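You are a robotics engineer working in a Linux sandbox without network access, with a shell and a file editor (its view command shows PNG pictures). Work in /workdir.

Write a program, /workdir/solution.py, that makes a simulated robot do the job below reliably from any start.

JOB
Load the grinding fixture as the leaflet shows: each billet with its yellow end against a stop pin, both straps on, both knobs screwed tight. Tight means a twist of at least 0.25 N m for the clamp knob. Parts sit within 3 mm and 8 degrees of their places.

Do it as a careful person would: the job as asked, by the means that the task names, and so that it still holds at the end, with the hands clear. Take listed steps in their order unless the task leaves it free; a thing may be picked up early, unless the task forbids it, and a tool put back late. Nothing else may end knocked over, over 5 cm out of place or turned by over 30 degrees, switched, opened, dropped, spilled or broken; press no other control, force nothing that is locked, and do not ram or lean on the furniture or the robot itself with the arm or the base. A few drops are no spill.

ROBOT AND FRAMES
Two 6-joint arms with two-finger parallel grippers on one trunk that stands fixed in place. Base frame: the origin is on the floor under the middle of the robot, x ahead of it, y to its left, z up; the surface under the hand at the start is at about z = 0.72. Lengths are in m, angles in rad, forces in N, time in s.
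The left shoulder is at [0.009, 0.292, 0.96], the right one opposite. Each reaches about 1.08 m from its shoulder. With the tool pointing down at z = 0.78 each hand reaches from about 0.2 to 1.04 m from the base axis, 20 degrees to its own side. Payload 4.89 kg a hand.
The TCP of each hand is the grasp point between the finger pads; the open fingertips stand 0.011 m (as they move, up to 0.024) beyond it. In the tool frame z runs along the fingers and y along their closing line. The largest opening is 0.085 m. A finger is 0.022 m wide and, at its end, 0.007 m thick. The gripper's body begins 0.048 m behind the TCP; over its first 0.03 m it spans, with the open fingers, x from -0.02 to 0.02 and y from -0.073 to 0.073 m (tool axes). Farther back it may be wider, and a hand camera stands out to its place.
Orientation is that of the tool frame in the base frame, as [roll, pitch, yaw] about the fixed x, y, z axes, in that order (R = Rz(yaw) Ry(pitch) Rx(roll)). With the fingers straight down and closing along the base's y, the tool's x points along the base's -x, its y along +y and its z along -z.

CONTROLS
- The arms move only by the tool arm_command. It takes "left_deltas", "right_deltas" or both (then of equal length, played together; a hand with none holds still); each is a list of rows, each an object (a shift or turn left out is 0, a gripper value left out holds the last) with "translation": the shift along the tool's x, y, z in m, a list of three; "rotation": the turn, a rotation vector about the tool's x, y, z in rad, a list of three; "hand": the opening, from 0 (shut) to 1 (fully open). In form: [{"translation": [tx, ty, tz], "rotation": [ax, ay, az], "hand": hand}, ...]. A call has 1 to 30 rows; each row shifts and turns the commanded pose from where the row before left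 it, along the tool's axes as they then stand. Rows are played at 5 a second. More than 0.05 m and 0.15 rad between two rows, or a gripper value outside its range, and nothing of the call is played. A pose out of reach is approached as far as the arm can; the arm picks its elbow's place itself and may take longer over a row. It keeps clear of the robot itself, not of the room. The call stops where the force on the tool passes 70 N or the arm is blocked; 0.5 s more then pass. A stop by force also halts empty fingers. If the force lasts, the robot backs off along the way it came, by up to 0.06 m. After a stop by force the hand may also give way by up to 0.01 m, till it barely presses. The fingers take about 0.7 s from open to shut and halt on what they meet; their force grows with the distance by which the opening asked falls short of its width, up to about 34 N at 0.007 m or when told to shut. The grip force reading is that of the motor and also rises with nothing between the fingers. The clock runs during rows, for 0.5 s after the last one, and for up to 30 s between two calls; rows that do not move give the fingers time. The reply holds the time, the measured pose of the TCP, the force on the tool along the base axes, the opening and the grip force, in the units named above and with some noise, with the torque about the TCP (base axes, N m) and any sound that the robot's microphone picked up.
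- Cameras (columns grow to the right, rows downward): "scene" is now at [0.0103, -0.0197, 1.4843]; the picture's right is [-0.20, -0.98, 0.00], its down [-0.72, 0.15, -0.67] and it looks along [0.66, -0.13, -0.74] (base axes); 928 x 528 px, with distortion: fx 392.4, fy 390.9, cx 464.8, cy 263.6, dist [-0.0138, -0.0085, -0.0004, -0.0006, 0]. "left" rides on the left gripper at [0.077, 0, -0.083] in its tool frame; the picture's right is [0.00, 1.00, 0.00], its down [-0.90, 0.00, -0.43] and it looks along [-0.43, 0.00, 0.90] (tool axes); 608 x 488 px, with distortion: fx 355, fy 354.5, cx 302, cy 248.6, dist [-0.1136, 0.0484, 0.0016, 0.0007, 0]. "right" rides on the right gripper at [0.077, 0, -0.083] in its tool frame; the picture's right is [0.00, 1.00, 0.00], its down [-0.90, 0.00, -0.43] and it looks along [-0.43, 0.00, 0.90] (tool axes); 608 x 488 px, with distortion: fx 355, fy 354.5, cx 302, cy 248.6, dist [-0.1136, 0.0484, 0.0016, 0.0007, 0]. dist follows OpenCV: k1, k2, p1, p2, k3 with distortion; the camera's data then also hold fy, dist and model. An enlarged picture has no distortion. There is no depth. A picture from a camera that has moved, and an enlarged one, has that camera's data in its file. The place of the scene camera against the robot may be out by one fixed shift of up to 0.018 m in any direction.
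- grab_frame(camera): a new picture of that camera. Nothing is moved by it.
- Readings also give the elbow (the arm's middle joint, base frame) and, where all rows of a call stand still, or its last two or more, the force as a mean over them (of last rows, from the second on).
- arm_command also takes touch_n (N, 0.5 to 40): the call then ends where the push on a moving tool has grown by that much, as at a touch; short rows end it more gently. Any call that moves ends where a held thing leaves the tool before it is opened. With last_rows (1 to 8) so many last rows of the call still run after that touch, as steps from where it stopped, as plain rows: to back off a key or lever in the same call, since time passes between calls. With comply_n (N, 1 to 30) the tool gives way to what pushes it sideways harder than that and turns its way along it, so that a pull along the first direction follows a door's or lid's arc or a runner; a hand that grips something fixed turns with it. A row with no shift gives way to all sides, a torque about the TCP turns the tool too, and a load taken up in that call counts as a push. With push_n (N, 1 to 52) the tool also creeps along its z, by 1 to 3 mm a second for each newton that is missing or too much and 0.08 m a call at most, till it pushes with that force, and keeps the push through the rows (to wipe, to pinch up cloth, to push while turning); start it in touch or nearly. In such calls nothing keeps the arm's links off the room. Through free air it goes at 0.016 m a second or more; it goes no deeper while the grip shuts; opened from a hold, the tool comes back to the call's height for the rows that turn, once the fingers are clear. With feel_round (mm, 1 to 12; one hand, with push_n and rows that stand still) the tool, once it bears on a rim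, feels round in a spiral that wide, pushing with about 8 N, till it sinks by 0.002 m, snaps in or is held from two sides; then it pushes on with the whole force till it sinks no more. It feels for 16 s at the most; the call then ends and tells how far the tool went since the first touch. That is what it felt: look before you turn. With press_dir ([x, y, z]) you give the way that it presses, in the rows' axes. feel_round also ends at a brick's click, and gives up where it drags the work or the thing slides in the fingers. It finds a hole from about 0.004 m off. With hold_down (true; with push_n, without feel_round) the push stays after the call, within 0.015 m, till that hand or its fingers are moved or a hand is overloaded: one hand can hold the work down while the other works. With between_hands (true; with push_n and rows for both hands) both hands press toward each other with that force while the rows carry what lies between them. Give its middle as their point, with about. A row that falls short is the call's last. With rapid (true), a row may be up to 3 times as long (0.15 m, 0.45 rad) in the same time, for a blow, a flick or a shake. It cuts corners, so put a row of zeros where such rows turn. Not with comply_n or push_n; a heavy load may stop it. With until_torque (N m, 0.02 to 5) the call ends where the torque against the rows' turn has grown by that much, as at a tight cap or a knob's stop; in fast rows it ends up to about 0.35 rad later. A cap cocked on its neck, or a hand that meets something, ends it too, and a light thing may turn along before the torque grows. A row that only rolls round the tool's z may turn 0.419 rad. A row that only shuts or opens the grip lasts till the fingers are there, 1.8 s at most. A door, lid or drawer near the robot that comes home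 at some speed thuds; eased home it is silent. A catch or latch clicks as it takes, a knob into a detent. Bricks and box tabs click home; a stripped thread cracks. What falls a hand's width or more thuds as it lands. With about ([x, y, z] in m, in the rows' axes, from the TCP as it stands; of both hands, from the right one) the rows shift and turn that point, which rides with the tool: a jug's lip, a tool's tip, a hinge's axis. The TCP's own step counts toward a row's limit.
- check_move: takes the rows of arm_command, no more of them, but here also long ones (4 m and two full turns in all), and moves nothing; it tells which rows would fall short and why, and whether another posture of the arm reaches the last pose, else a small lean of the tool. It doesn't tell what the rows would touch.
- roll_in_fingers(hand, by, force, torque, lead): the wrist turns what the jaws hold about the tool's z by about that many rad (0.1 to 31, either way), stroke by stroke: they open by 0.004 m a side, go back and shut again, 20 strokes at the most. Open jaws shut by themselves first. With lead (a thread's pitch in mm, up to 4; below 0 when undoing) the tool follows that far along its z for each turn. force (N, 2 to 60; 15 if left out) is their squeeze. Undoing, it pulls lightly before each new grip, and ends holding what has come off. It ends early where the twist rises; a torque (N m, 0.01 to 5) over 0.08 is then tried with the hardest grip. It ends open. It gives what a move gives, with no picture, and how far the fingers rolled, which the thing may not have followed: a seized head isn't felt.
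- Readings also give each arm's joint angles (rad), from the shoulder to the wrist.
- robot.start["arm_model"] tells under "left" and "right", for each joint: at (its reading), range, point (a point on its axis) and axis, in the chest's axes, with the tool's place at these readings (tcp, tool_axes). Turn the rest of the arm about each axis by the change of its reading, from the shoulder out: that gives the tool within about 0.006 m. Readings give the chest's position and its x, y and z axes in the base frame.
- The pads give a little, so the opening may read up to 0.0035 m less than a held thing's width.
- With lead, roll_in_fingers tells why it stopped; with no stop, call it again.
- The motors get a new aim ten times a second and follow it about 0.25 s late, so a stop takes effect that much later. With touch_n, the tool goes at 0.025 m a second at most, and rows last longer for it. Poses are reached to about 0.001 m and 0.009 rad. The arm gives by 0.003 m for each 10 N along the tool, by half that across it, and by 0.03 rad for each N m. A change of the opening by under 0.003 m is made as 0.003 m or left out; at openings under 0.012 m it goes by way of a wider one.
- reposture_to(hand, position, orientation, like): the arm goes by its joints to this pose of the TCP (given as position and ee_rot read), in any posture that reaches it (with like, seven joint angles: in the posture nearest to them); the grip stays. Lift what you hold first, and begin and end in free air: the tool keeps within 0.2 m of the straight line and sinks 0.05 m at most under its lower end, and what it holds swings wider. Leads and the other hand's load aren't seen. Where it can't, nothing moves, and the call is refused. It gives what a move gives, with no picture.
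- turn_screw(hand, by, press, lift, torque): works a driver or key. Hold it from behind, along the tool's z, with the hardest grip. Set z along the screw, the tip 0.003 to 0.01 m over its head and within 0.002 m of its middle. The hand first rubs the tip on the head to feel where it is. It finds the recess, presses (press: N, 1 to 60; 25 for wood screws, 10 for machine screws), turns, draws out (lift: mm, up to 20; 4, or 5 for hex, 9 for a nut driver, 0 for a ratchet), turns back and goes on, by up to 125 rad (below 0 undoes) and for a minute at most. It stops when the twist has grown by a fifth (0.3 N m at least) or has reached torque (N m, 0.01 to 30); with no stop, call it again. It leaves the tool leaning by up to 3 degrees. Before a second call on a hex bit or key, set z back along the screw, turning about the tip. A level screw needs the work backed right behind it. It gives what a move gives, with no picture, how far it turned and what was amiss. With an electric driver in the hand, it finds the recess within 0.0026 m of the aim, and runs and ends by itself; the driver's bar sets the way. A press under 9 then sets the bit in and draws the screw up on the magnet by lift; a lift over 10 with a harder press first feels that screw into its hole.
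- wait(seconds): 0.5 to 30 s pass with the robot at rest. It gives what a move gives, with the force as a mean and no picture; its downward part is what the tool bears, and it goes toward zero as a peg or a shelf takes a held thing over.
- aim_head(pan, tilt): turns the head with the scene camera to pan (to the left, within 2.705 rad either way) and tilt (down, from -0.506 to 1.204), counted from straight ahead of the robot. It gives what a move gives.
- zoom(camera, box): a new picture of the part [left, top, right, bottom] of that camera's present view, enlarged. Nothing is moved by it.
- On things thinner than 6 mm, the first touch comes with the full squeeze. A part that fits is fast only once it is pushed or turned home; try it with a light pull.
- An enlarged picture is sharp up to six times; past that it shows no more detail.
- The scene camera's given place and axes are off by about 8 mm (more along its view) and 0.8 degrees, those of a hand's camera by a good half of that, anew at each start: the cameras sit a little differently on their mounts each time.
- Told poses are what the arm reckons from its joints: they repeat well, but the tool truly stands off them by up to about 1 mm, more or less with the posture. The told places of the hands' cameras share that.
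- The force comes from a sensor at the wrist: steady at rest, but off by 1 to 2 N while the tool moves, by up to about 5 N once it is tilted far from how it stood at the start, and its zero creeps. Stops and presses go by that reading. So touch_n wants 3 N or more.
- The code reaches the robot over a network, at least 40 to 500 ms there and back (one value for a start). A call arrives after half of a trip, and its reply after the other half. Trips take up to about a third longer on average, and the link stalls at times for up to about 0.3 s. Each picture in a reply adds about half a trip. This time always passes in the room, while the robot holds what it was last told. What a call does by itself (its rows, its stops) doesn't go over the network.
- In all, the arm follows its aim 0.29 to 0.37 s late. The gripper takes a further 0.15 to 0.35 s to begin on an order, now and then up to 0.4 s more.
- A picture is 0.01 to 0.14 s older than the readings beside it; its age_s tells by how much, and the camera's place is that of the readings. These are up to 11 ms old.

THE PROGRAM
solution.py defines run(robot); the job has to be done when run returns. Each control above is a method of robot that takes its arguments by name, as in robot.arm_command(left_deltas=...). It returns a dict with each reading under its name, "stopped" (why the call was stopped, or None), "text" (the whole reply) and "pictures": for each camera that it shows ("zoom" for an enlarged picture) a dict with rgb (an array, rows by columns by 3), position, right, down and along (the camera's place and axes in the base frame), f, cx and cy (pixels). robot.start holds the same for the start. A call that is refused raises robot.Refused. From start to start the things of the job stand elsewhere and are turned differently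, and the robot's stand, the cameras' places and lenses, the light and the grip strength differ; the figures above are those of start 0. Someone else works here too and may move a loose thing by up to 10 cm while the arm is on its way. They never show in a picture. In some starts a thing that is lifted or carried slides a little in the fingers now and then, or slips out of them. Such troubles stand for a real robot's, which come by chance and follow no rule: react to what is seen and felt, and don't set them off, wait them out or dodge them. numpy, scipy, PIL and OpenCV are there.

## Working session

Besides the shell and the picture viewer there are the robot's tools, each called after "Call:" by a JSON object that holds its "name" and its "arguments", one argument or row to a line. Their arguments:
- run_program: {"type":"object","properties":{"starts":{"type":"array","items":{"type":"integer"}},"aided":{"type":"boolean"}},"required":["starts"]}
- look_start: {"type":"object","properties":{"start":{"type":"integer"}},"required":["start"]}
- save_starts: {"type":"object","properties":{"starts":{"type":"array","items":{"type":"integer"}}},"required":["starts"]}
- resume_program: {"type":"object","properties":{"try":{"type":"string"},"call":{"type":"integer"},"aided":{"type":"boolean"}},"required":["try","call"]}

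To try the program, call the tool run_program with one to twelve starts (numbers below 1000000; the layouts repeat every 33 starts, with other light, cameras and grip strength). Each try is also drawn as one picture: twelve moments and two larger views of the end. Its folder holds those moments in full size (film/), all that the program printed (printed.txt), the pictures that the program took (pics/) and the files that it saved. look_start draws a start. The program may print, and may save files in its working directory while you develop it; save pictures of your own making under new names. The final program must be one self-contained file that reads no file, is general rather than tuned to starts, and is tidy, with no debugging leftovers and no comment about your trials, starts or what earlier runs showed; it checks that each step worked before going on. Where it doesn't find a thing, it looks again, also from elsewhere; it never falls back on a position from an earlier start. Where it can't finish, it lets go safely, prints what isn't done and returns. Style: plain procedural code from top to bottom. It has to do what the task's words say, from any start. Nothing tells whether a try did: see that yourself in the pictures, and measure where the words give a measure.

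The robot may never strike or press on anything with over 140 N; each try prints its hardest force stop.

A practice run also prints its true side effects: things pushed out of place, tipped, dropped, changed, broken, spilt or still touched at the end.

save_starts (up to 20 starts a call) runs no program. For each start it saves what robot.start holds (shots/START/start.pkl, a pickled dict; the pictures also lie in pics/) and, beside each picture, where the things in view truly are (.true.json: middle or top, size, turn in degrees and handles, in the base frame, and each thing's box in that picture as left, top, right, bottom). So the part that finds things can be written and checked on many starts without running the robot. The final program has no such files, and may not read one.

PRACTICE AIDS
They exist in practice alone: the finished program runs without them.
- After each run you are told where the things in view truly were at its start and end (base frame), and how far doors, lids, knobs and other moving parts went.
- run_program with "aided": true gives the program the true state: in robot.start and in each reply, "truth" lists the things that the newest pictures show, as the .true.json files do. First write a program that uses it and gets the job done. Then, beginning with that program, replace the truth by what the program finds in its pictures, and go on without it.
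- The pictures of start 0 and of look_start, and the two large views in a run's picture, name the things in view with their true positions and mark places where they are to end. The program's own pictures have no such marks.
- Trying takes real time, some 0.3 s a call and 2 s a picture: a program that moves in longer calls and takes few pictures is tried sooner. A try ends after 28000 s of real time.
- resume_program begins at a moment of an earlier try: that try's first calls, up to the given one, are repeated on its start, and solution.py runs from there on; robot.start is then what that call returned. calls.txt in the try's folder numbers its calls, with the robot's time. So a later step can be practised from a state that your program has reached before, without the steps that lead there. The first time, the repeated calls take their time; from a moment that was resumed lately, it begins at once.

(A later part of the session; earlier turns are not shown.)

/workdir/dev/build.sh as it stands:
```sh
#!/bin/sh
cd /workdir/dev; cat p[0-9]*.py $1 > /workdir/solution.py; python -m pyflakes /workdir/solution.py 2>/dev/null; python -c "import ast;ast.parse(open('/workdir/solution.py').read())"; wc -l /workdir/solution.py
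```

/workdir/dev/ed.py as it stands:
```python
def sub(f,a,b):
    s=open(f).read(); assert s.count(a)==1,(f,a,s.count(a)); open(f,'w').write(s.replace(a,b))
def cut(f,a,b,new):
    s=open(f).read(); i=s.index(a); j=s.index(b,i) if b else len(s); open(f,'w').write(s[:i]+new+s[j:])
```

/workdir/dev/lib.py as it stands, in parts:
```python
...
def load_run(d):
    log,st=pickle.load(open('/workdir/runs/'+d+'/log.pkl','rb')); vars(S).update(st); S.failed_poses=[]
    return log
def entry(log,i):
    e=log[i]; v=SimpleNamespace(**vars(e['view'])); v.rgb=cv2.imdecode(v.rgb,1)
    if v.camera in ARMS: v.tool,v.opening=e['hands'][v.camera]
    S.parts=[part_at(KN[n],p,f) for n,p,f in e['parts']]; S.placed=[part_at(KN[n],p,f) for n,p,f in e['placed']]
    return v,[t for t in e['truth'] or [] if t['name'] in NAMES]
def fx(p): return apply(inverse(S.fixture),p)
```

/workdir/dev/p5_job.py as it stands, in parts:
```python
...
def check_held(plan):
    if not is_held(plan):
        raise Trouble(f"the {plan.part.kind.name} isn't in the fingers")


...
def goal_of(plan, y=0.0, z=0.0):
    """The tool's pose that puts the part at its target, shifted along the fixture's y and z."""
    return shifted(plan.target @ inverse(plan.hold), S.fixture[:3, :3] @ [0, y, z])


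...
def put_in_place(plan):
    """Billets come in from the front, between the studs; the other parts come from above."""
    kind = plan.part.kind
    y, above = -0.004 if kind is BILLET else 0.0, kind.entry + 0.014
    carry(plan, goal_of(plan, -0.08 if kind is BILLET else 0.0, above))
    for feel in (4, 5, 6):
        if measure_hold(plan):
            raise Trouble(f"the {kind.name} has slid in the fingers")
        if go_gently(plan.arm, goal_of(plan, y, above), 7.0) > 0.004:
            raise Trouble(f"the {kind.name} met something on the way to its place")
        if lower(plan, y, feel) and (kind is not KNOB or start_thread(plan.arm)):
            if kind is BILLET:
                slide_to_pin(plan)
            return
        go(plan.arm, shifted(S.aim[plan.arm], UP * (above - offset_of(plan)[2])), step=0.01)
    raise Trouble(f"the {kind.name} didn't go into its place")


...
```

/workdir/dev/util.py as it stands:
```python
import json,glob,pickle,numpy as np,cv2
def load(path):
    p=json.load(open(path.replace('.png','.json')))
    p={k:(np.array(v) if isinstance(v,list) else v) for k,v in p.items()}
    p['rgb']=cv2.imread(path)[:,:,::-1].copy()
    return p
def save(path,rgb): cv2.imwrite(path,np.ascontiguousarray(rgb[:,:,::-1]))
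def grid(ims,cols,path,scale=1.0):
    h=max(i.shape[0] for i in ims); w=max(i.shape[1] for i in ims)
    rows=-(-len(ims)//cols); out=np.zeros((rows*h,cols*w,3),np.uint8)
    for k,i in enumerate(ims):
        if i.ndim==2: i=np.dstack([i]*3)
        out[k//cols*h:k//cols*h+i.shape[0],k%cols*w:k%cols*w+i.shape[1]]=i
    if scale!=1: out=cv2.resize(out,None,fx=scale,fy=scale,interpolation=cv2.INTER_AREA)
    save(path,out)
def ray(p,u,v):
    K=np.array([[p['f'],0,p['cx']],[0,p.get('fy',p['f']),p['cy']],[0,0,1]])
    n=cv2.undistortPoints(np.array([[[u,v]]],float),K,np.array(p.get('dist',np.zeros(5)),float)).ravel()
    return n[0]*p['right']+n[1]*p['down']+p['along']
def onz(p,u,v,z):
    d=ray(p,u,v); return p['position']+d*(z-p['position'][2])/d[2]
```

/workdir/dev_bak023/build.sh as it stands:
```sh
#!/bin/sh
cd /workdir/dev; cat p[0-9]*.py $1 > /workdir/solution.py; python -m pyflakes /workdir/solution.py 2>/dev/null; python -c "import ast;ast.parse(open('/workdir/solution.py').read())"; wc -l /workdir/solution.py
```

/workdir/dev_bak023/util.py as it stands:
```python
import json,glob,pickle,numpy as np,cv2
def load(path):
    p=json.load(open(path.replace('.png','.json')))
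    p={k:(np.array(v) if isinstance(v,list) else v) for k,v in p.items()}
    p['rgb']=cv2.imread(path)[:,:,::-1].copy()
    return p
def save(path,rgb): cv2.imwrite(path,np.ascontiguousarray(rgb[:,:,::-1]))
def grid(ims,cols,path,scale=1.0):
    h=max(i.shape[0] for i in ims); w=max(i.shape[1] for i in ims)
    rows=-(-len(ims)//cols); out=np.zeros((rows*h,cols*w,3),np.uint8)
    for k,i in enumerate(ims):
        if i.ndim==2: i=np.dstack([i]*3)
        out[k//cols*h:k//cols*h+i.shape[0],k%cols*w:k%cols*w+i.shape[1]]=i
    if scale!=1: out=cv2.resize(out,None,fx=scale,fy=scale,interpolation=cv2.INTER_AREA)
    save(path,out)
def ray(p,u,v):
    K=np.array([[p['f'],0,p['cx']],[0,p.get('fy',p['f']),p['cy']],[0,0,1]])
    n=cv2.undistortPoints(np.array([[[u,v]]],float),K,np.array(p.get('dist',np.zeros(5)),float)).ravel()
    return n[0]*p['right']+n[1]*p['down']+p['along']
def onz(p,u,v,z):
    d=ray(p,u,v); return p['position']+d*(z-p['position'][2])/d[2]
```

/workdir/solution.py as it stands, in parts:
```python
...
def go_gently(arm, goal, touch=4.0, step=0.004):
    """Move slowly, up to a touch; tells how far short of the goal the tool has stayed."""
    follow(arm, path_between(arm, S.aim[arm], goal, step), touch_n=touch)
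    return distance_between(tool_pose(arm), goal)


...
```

```bash
cd /workdir/dev && cat > /tmp/t1.py <<'EOF'
import sys; sys.path.insert(0,'/workdir/dev')
from lib import *
for run,i,j in (('024_start35',39,41),('024_start36',43,45),('024_start40',35,37),('024_start50',47,49)):
    log=load_run(run)
    print(run)
    for k in (i,j):
        v,tr=entry(log,k)
        print('  ',k,[(fx(t['centre']).round(3).tolist(),t['yaw'],t['tilt']) for t in tr if t['name']=='short billet'])
EOF
python /tmp/t1.py; cd ../runs; for s in 33 37 46; do echo "=== $s"; grep -n -B16 -A1 "PRINT Trying" 024_start$s/trace.txt | grep -v "^[0-9]*-  *\(None\|[0-9]\) " | cut -c1-220; done
```

```text
024_start35
   39 [([-0.198, -0.173, 0.017], -14.0, 0), ([0.035, -0.004, 0.037], -135.0, 0), ([-0.294, -0.008, 0.017], 52.0, 0), ([-0.193, 0.14, 0.017], -168.0, 0)]
   41 [([-0.234, -0.106, 0.017], -33.0, 0), ([0.035, -0.004, 0.037], -135.0, 0), ([-0.294, -0.008, 0.017], 52.0, 0), ([-0.193, 0.14, 0.017], -168.0, 0)]
024_start36
   43 [([-0.036, -0.003, 0.036], -135.0, 0), ([0.097, -0.004, 0.036], -135.0, 0), ([-0.279, -0.083, 0.016], 48.0, 0), ([-0.121, 0.114, 0.016], 162.0, 0)]
   45 [([-0.036, -0.003, 0.036], -135.0, 0), ([0.097, -0.004, 0.036], -135.0, 0), ([-0.219, -0.129, 0.016], 49.0, 0), ([-0.121, 0.114, 0.016], 162.0, 0)]
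024_start40
   35 [([-0.314, -0.077, 0.016], -115.0, 0), ([-0.181, -0.059, 0.016], -62.0, 0), ([-0.316, 0.014, 0.016], 86.0, 0), ([-0.15, 0.132, 0.016], -70.0, 0)]
   37 [([-0.314, -0.077, 0.016], -115.0, 0), ([-0.146, -0.142, 0.016], -61.0, 0), ([-0.316, 0.014, 0.016], 86.0, 0), ([-0.15, 0.132, 0.016], -70.0, 0)]
024_start50
   47 [([-0.035, -0.005, 0.036], -135.0, 0), ([-0.099, -0.005, 0.036], -134.0, 0), ([-0.059, -0.136, 0.016], 90.0, 0), ([-0.213, 0.112, 0.016], -157.0, 0)]
   49 [([-0.035, -0.005, 0.036], -135.0, 0), ([-0.099, -0.005, 0.036], -134.0, 0), ([-0.004, -0.17, 0.016], 90.0, 0), ([-0.213, 0.112, 0.016], -157.0, 0)]
=== 33
49-   89.4   #41 arm_ r 1 {'touch_n': 7.0} [-0.0974, 0.0358, 0.0817] F [0.1, 0.9, 0.3] w 0.0116  
50-   91.8   #42 arm_ r 1  [-0.0979, 0.036, 0.0799] F [0.7, 0.2, 11.5] w 0.0116  
51-   92.8   #43 arm_ r 8 {'touch_n': 4.0} [-0.0983, 0.0357, 0.0799] F [0.7, 0.2, 1.3] w 0.0116 stopped in row 3 (right hand): the force on the tool changed by as much as was asked; the commanded pose now l 
52-   94.0   #44 arm_ r 3 {'push_n': 9} [-0.0937, 0.0365, 0.0652] F [0.5, 0.4, 1.1] w 0.0116 stopped in row 3 (right hand): it sank and bears again, or is held from two sides; the commanded pose is now t ['the right tool
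53-  108.1   lower False [0.0043, 0.0009, 0.0113]
54-  108.1   #45 arm_ r 2  [-0.0938, 0.0367, 0.0819] F [0.3, -0.2, -0.8] w 0.0116  
55-  109.3   #46 zoom[19] right measure_hold
56-  109.3   hold True stop pin [-0.0821, 0.0359, 0.053] z0.69 sh 0.00 fill 0.00 err [9.3, 10.2, 0.4] yaw -67.0/66 tilt 57/46 sh 0.69 vs hold [0.0116, 0.001, 0.002] 46.3 deg
57-  109.3 TROUBLE in put_in_place the stop pin has slid in the fingers
58-  109.3   #47 arm_ r 17  [-0.079, -0.1055, 0.0694] F [0.8, -1.9, 0.6] w 0.0116  
59-  114.9   #48 zoom[20] right measure_hold
60-  114.9   hold False stop pin [-0.0892, -0.0998, 0.0379] z1.00 sh 0.00 fill 0.00 err [7.4, 2.4, 7.3] yaw -112.0/30 tilt 11/2 sh 0.82 vs hold [0.003, -0.0007, 0.0013] 1.9 deg
61-  114.9   #49 arm_ r 1  [-0.0796, -0.106, 0.0723] F [0.7, -1.8, 0.3] w 0.0116  
62-  116.3   #50 arm_ r 9 {'touch_n': 4.0} [-0.0795, -0.1058, 0.0604] F [0.6, -1.3, 2.1] w 0.0116 stopped in row 5 (right hand): the force on the tool changed by as much as was asked; the commanded pose now l 
63-  118.1   #51 arm_ r 1  [-0.0795, -0.1058, 0.0604] F [0.4, -1.5, 1.2] w 0.0235  
64-  119.5   #52 arm_ r 4  [-0.05, -0.1227, 0.0902] F [0.9, -1.7, 1.1] w 0.0235  
65:  121.1 PRINT Trying again: the stop pin has slid in the fingers
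66-  121.1   #53 arm_ r 18  [0.5301, -0.0654, 0.3296] F [0.2, 0.7, -0.5] w 0.0235  
--
98-  164.4 PLAN ('right', 'stop pin', [0.2817, 0.0906, 0.0257], '->', 1, [-0.034, 0.0356, 0.027], 'cost 0.2', 'tilt 0', 'skew 0', 'open 0.030', 'stretch 0.464')
99-  164.4   #71 arm_ r 11  [0.2826, 0.0915, 0.1215] F [-0.4, 0.1, 0.3] w 0.0303  
100-  176.6   #72 zoom[27] right measure
101-  176.6   measure stop pin [0.2818, 0.091, 0.0257] z1.00 sh 0.99 fill 0.94 err [-1.6, -0.7, -0.0] yaw -135.0/0 tilt 0/0 moved 0.0004
102-  176.6   #73 arm_ r 1  [0.2815, 0.091, 0.0832] F [0.5, -0.3, 0.5] w 0.0303  
103-  177.9   #74 arm_ r 8 {'touch_n': 4.0} [0.2819, 0.0906, 0.0528] F [-0.1, 0.2, 0.6] w 0.0303  
104-  180.3   #75 arm_ r 1  [0.2819, 0.0906, 0.0528] F [0.0, -0.2, 0.5] w 0.0119  
105-  182.0   #76 arm_ r 30  [-0.0166, 0.0731, 0.0802] F [0.1, 0.1, -0.1] w 0.0 stopped in row 30 (right hand): the held thing left the tool; the commanded pose is now the measured one 
106-  188.9 TROUBLE in carry the right hand didn't get where it should (stopped in row 30 (right hand): the held thing left the tool; the commanded pose is now the measured one)
107-  188.9 TROUBLE in put_in_place the right hand didn't get where it should (stopped in row 30 (right hand): the held thing left the tool; the commanded pose is now the measured one)
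108-  188.9   #77 arm_ r 1  [-0.0166, 0.073, 0.0799] F [0.1, 0.1, -0.3] w 0.0119  
109-  190.3   #78 arm_ r 4  [-0.0165, 0.0726, 0.1251] F [0.1, 0.4, -0.3] w 0.0119  
110:  191.9 PRINT Trying again: the right hand didn't get where it should (stopped in row 30 (right hand): the held thing left the tool; the commanded pose is now the measured one)
111-  191.9   #79 arm_ r 17  [0.5295, -0.0652, 0.3301] F [0.4, 0.8, -0.4] w 0.0119  
--
221-  369.1   #147 zoom[46] scene survey
222-  369.1   #148 zoom[47] scene survey
223-  369.1 SURVEY billet filled [3] parts 12 
228-  369.1 PLAN ('left', 'billet', [-0.3182, -0.1577, 0.0172], '->', 2, [0.0316, -0.0052, 0.038], 'cost 1.2', 'tilt 0', 'skew 0', 'open 0.051', 'stretch 0.736')
229-  369.1   #149 arm_ l 18  [-0.3014, -0.1536, 0.1061] F [-0.9, -0.2, 0.4] w 0.0517  
230-  380.9   #150 zoom[48] left measure
231-  380.9   measure billet [-0.3204, -0.1585, 0.0172] z1.00 sh 0.97 fill 0.94 err [0.8, 2.2, 0.5] yaw -30.0/-30 tilt 0/0 moved 0.0024
232-  380.9   #151 arm_ l 2  [-0.3043, -0.1543, 0.0666] F [-1.1, -0.6, 0.4] w 0.0517  
233-  382.6   #152 arm_ l 8 {'touch_n': 4.0} [-0.3044, -0.1539, 0.0359] F [-0.6, -0.6, 0.9] w 0.0517  
234-  385.1   #153 arm_ l 1  [-0.3044, -0.1539, 0.0361] F [-0.7, -0.5, 0.8] w 0.0  
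235-  386.7   #154 arm_ l 1  [-0.3044, -0.1539, 0.0361] F [-0.6, -0.3, 0.7] w 0.0119  
236-  388.1   #155 arm_ l 4  [-0.3043, -0.1541, 0.0804] F [-0.8, -1.0, 0.3] w 0.0119  
237:  389.7 PRINT Trying again: the billet isn't in the fingers
238-  389.7   #156 arm_ l 18  [-0.1771, -0.7025, 0.3296] F [-0.7, -1.0, 0.8] w 0.0119  
--
298-  482.1   #192 zoom[59] left measure
299-  482.1   measure billet [-0.1797, -0.103, 0.0172] z1.00 sh 0.96 fill 0.94 err [1.3, 1.5, 0.5] yaw -105.0/-105 tilt 0/0 moved 0.0023
300-  482.1   #193 arm_ l 1  [-0.1719, -0.1165, 0.0669] F [-0.1, -1.0, 0.9] w 0.0517  
301-  483.4   #194 arm_ l 8 {'touch_n': 4.0} [-0.1719, -0.1168, 0.0366] F [-0.5, -0.6, 1.1] w 0.0517  
302-  485.9   #195 arm_ l 1  [-0.1717, -0.1169, 0.0367] F [-2.1, -1.0, 1.5] w 0.0326  
303-  487.4   #196 arm_ l 13  [-0.0368, -0.1012, 0.0792] F [-0.3, -0.6, -5.4] w 0.0326  
304-  491.1   #197 zoom[60] left measure_hold
305-  491.1   hold True billet [-0.0375, -0.0877, 0.0488] z1.00 sh 0.00 fill 0.00 err [0.4, 1.3, 3.1] yaw -135.0/-135 tilt 1/3 sh 0.91 vs hold [0.0028, 0.0006, 0.0111] 2.4 deg
306-  491.1 TROUBLE in put_in_place the billet has slid in the fingers
307-  491.1   #198 arm_ l 6  [-0.0261, -0.1138, 0.0657] F [-0.5, -0.6, -5.2] w 0.0326  
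308-  493.9   #199 zoom[61] left measure_hold
309-  493.9   hold False billet [-0.0309, -0.0988, 0.0346] z1.00 sh 0.00 fill 0.00 err [0.9, 1.4, 1.9] yaw -121.0/-120 tilt 2/2 sh 0.92 vs hold [-0.0006, 0.0003, 0.0014] 1.9 deg
310-  493.9   #200 arm_ l 1  [-0.0261, -0.1137, 0.068] F [-0.6, -0.9, -5.5] w 0.0326  
311-  495.3   #201 arm_ l 9 {'touch_n': 4.0} [-0.0261, -0.1137, 0.0505] F [-1.2, -1.3, -4.1] w 0.0326 stopped in row 7 (left hand): the force on the tool changed by as much as was asked; the commanded pose now li 
312-  497.3   #202 arm_ l 1  [-0.0263, -0.1133, 0.0508] F [-0.7, -1.1, 0.5] w 0.0449  
313-  498.7   #203 arm_ l 3  [-0.0261, -0.1136, 0.0957] F [-0.7, -0.9, 0.2] w 0.0449  
314:  500.1 PRINT Trying again: the billet has slid in the fingers
315-  500.1   #204 arm_ l 19  [-0.1753, -0.7021, 0.3303] F [-0.7, -0.9, 0.9] w 0.0449  
--
325-  515.2   #208 zoom[64] left measure
326-  515.2   measure billet [-0.0309, -0.0991, 0.0172] z1.00 sh 0.99 fill 0.94 err [1.7, 0.7, 0.5] yaw -121.0/-121 tilt 0/0 moved 0.0020
327-  515.2   #209 arm_ l 1  [-0.0268, -0.1141, 0.0663] F [-0.8, -1.0, 0.8] w 0.0517  
328-  516.6   #210 arm_ l 8 {'touch_n': 4.0} [-0.0264, -0.1143, 0.0361] F [-0.9, -1.0, 1.0] w 0.0517  
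329-  519.0   #211 arm_ l 1  [-0.0266, -0.1148, 0.0363] F [0.5, -1.4, 0.5] w 0.0326  
330-  521.2   #212 arm_ l 9  [-0.1007, -0.1015, 0.0799] F [-0.3, -1.1, -5.4] w 0.0326  
331-  524.0   #213 zoom[65] left measure_hold
332-  524.0   hold True billet [-0.1012, -0.0891, 0.05] z1.00 sh 0.00 fill 0.00 err [0.6, 1.3, 3.4] yaw -135.0/-135 tilt 0/3 sh 0.80 vs hold [0.0041, 0.0007, 0.0106] 2.7 deg
333-  524.0 TROUBLE in put_in_place the billet has slid in the fingers
334-  524.0   #214 arm_ l 8  [-0.1122, -0.1111, 0.0659] F [-0.6, -1.0, -5.5] w 0.0326  
335-  527.2   #215 zoom[66] left measure_hold
336-  527.2   hold False billet [-0.1205, -0.0985, 0.0352] z1.00 sh 0.00 fill 0.00 err [0.5, 0.5, 1.5] yaw -106.0/-105 tilt 3/3 sh 0.96 vs hold [-0.0011, 0.0002, 0.0015] 2.4 deg
337-  527.2   #216 arm_ l 1  [-0.1121, -0.1109, 0.0683] F [-0.6, -0.7, -5.2] w 0.0326  
338-  528.6   #217 arm_ l 9 {'touch_n': 4.0} [-0.1123, -0.111, 0.0495] F [-0.4, -0.8, -4.0] w 0.0326 stopped in row 7 (left hand): the force on the tool changed by as much as was asked; the commanded pose now li 
339-  530.8   #218 arm_ l 1  [-0.1122, -0.1111, 0.0496] F [-0.6, -0.6, 0.4] w 0.0449  
340-  532.2   #219 arm_ l 3  [-0.1122, -0.111, 0.0949] F [-0.8, -0.9, 0.5] w 0.0449  
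341:  533.6 PRINT Trying again: the billet has slid in the fingers
342-  533.6   #220 arm_ l 18  [-0.1742, -0.7026, 0.3294] F [-1.1, -1.0, 0.9] w 0.0449  
--
410-  644.3 PLAN ('right', 'billet', [-0.1201, -0.0987, 0.0172], '->', 0, [-0.098, -0.0054, 0.0365], 'cost 1.3', 'tilt 0', 'skew 0', 'open 0.051', 'stretch 0.760')
411-  644.3   #265 arm_ r 20  [-0.1316, -0.0898, 0.1083] F [-0.2, 0.4, -0.7] w 0.0513  
412-  654.7   #266 zoom[81] right measure
413-  654.7   measure billet [-0.1201, -0.0993, 0.0172] z1.00 sh 0.97 fill 1.00 err [-1.3, -0.2, 0.5] yaw 90.0/90 tilt 0/0 moved 0.0006
414-  654.7   #267 arm_ r 2  [-0.132, -0.088, 0.0665] F [0.2, 1.2, 0.2] w 0.0513  
415-  656.3   #268 arm_ r 8 {'touch_n': 4.0} [-0.1319, -0.0877, 0.0357] F [0.3, 0.7, -0.2] w 0.0513  
416-  658.7   #269 arm_ r 1  [-0.1318, -0.0876, 0.0358] F [0.8, 0.8, -0.2] w 0.0333  
417-  660.7   #270 arm_ r 20  [-0.099, -0.1021, 0.0776] F [0.6, 0.9, -0.9] w 0.0 stopped in row 20 (right hand): the held thing left the tool; the commanded pose is now the measured one 
418-  666.1 TROUBLE in carry the right hand didn't get where it should (stopped in row 20 (right hand): the held thing left the tool; the commanded pose is now the measured one)
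419-  666.1 TROUBLE in put_in_place the right hand didn't get where it should (stopped in row 20 (right hand): the held thing left the tool; the commanded pose is now the measured one)
420-  666.1   #271 arm_ r 1  [-0.099, -0.1021, 0.0774] F [0.6, 0.7, -1.0] w 0.0119  
421-  667.5   #272 arm_ r 4  [-0.099, -0.102, 0.1228] F [0.2, 1.1, -1.5] w 0.0119  
422:  669.1 PRINT Trying again: the right hand didn't get where it should (stopped in row 20 (right hand): the held thing left the tool; the commanded pose is now the measured one)
423-  669.1   #273 arm_ r 19  [0.5291, -0.0653, 0.3301] F [0.5, 1.5, -0.6] w 0.0119  
=== 37
63-   96.0 PLAN ('left', 'stop pin', [0.1928, 0.0927, 0.0244], '->', 0, [-0.0987, 0.0337, 0.026], 'cost 0.3', 'tilt 0', 'skew 0', 'open 0.030', 'stretch 0.729')
64-   96.0   #49 arm_ l 20  [0.1941, 0.092, 0.1203] F [0.2, 0.7, -0.1] w 0.0303  
65-  112.4   #50 zoom[21] left measure
66-  112.4   measure stop pin [0.193, 0.0906, 0.0244] z1.00 sh 1.00 fill 0.89 err [-1.5, 0.8, 0.0] yaw -135.0/0 tilt 0/0 moved 0.0021
67-  112.4   #51 arm_ l 1  [0.1928, 0.0905, 0.0806] F [0.0, 0.7, 0.2] w 0.0303  
68-  113.8   #52 arm_ l 8 {'touch_n': 4.0} [0.1934, 0.0903, 0.0509] F [-0.2, 0.6, 0.3] w 0.0303  
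69-  116.1   #53 arm_ l 1  [0.1934, 0.0903, 0.0511] F [0.2, 0.2, 0.4] w 0.0115  
70-  117.6   #54 arm_ l 29  [0.0708, 0.0996, 0.0591] F [-0.4, 0.6, -0.2] w 0.0 stopped in row 12 (left hand): the held thing left the tool; the commanded pose is now the measured one 
71-  120.7 TROUBLE in carry the left hand didn't get where it should (stopped in row 12 (left hand): the held thing left the tool; the commanded pose is now the measured one)
72-  120.7 TROUBLE in put_in_place the left hand didn't get where it should (stopped in row 12 (left hand): the held thing left the tool; the commanded pose is now the measured one)
73-  120.7   #55 arm_ l 1  [0.0709, 0.0996, 0.0589] F [-0.3, 0.4, 0.2] w 0.0118  
74-  122.0   #56 arm_ l 4  [0.0708, 0.0998, 0.1038] F [-0.2, 0.4, -0.3] w 0.0118  
75:  123.6 PRINT Trying again: the left hand didn't get where it should (stopped in row 12 (left hand): the held thing left the tool; the commanded pose is now the measured one)
76-  123.6   #57 arm_ l 20  [0.0267, -0.5527, 0.3295] F [0.3, -0.1, -0.1] w 0.0118  
--
182-  296.8   #123 zoom[40] scene survey
183-  296.8   #124 zoom[41] scene survey
184-  296.8 SURVEY billet filled [] parts 12 
189-  296.8 PLAN ('left', 'billet', [-0.1399, -0.0877, 0.0159], '->', 3, [0.0975, -0.0065, 0.0355], 'cost 0.9', 'tilt 0', 'skew 0', 'open 0.051', 'stretch 0.676')
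190-  296.8   #125 arm_ l 16  [-0.1443, -0.1036, 0.1063] F [0.0, 0.3, 0.0] w 0.0514  
191-  315.6   #126 zoom[42] left measure
192-  315.6   measure billet [-0.138, -0.0909, 0.0159] z1.00 sh 0.93 fill 0.97 err [-1.2, 0.5, 0.5] yaw -151.0/-151 tilt 0/0 moved 0.0037
193-  315.6   #127 arm_ l 2  [-0.1427, -0.1067, 0.0666] F [-0.2, 0.4, 0.2] w 0.0514  
194-  317.0   #128 arm_ l 8 {'touch_n': 4.0} [-0.143, -0.1065, 0.0352] F [-0.3, 0.2, 0.4] w 0.0514  
195-  319.4   #129 arm_ l 1  [-0.143, -0.1065, 0.0354] F [-0.1, 0.4, 0.2] w 0.0  
196-  321.1   #130 arm_ l 1  [-0.143, -0.1065, 0.0353] F [0.0, 0.2, 0.0] w 0.0118  
197-  322.4   #131 arm_ l 4  [-0.1435, -0.107, 0.08] F [-0.3, -0.1, -0.4] w 0.0118  
198:  324.0 PRINT Trying again: the billet isn't in the fingers
199-  324.0   #132 arm_ l 16  [0.025, -0.5544, 0.3264] F [0.0, 0.3, -0.2] w 0.0118  
=== 46
66-  112.1   #51 zoom[21] right measure
67-  112.1   measure stop pin [0.2824, 0.0904, 0.0257] z1.00 sh 0.99 fill 0.91 err [0.0, -1.7, -0.0] yaw -135.0/0 tilt 0/0 moved 0.0010
68-  112.1   #52 arm_ r 2  [0.2821, 0.091, 0.0834] F [0.1, 0.6, 0.3] w 0.0297  
69-  113.4   #53 arm_ r 8 {'touch_n': 4.0} [0.2821, 0.091, 0.0529] F [0.5, 0.9, 0.4] w 0.0297  
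70-  115.8   #54 arm_ r 1  [0.282, 0.0907, 0.0529] F [0.0, 2.2, 0.5] w 0.0116  
71-  117.1   #55 arm_ r 24  [0.0336, 0.0367, 0.0822] F [0.2, 0.2, 0.0] w 0.0116  
72-  122.8   #56 zoom[22] right measure_hold
73-  122.8   hold True stop pin [0.0363, 0.0371, 0.0456] z1.00 sh 0.00 fill 0.00 err [-1.2, -1.6, 1.9] yaw -109.0/30 tilt 4/2 sh 0.75 vs hold [0.0027, -0.0007, 0.0097] 2.3 deg
74-  122.8 TROUBLE in put_in_place the stop pin has slid in the fingers
75-  122.8   #57 arm_ r 13  [0.0287, -0.1002, 0.0774] F [0.7, 0.2, -1.0] w 0.0116  
76-  126.7   #58 zoom[23] right measure_hold
77-  126.7   hold False stop pin [0.0289, -0.0988, 0.0395] z1.00 sh 0.00 fill 0.00 err [-0.3, -1.5, 0.8] yaw -123.0/15 tilt 2/1 sh 1.00 vs hold [-0.0015, -0.0006, 0.0013] 0.7 deg
78-  126.7   #59 arm_ r 1  [0.0307, -0.1009, 0.0784] F [0.9, 0.5, -0.9] w 0.0116  
79-  127.9   #60 arm_ r 9 {'touch_n': 4.0} [0.0301, -0.1007, 0.0599] F [1.0, 0.3, 0.9] w 0.0116 stopped in row 7 (right hand): the force on the tool changed by as much as was asked; the commanded pose now l 
80-  129.9   #61 arm_ r 1  [0.0301, -0.1008, 0.0599] F [0.7, 0.3, 0.2] w 0.0235  
81-  131.2   #62 arm_ r 3  [0.0325, -0.1016, 0.1055] F [0.8, 0.4, 0.2] w 0.0235  
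82:  132.6 PRINT Trying again: the stop pin has slid in the fingers
83-  132.6   #63 arm_ r 19  [0.6307, 0.1283, 0.3323] F [1.1, 0.7, 0.1] w 0.0235  
--
200-  308.1 PLAN ('left', 'billet', [-0.3214, -0.1513, 0.0172], '->', 2, [0.0325, -0.0069, 0.0372], 'cost 0.7', 'tilt 0', 'skew 0', 'open 0.051', 'stretch 0.634')
201-  308.1   #133 arm_ l 14  [-0.3144, -0.1662, 0.105] F [-0.9, -0.4, -0.3] w 0.0516  
202-  318.5   #134 zoom[44] left measure
203-  318.5   measure billet [-0.3228, -0.1517, 0.0172] z1.00 sh 0.98 fill 0.93 err [0.3, 0.0, 0.5] yaw -108.0/-108 tilt 0/0 moved 0.0014
204-  318.5   #135 arm_ l 1  [-0.3161, -0.1668, 0.0669] F [-0.3, -0.8, -0.8] w 0.0516  
205-  319.6   #136 arm_ l 8 {'touch_n': 4.0} [-0.3162, -0.1665, 0.0369] F [0.0, -0.3, 0.3] w 0.0516  
206-  322.0   #137 arm_ l 1  [-0.3161, -0.1665, 0.0369] F [0.9, -1.4, 0.8] w 0.0332  
207-  323.5   #138 arm_ l 27  [0.032, -0.1048, 0.0783] F [-0.7, -1.1, -6.4] w 0.0327  
208-  330.1   #139 zoom[45] left measure_hold
209-  330.1   hold False billet [0.0321, -0.0883, 0.0591] z1.00 sh 0.00 fill 0.00 err [-0.1, -0.2, 0.4] yaw -135.0/-135 tilt 0/0 sh 0.97 vs hold [0.0, 0.0, 0.0] 0.0 deg
210-  330.1   #140 arm_ l 20 {'touch_n': 7.0} [0.0319, -0.092, 0.0776] F [-0.1, 0.0, -0.6] w 0.0 stopped in row 4 (left hand): the held thing left the tool; the commanded pose is now the measured one 
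211-  331.5 TROUBLE in put_in_place the billet met something on the way to its place
212-  331.5   #141 arm_ l 1  [0.0319, -0.0917, 0.0776] F [-0.4, 0.1, -1.0] w 0.0119  
213-  332.8   #142 arm_ l 4  [0.0319, -0.0917, 0.1224] F [-0.1, 0.0, -0.5] w 0.0119  
214:  334.4 PRINT Trying again: the billet met something on the way to its place
215-  334.4   #143 arm_ l 14  [-0.0779, -0.503, 0.3305] F [-0.5, -0.7, -0.3] w 0.0119  
```

```bash
cd /workdir/dev && cat > /tmp/e3.py <<'EOF'
import sys; sys.path.insert(0,'/workdir/dev')
from ed import *
sub('p5_job.py','''        if go_gently(plan.arm, goal_of(plan, y, above), 7.0) > 0.004:
            raise''','''        short = go_gently(plan.arm, goal_of(plan, y, above), 7.0)
        check_held(plan)
        if short > 0.004:
            raise''')
EOF
python /tmp/e3.py && ./build.sh && awk 'length>100 {print FILENAME": "FNR": "length}' ../solution.py; grep -n "truth\|pickle\|open(" ../solution.py; cp ../solution.py /workdir/dev/sol_clean_v1.txt
```

```text
1460 /workdir/solution.py
```

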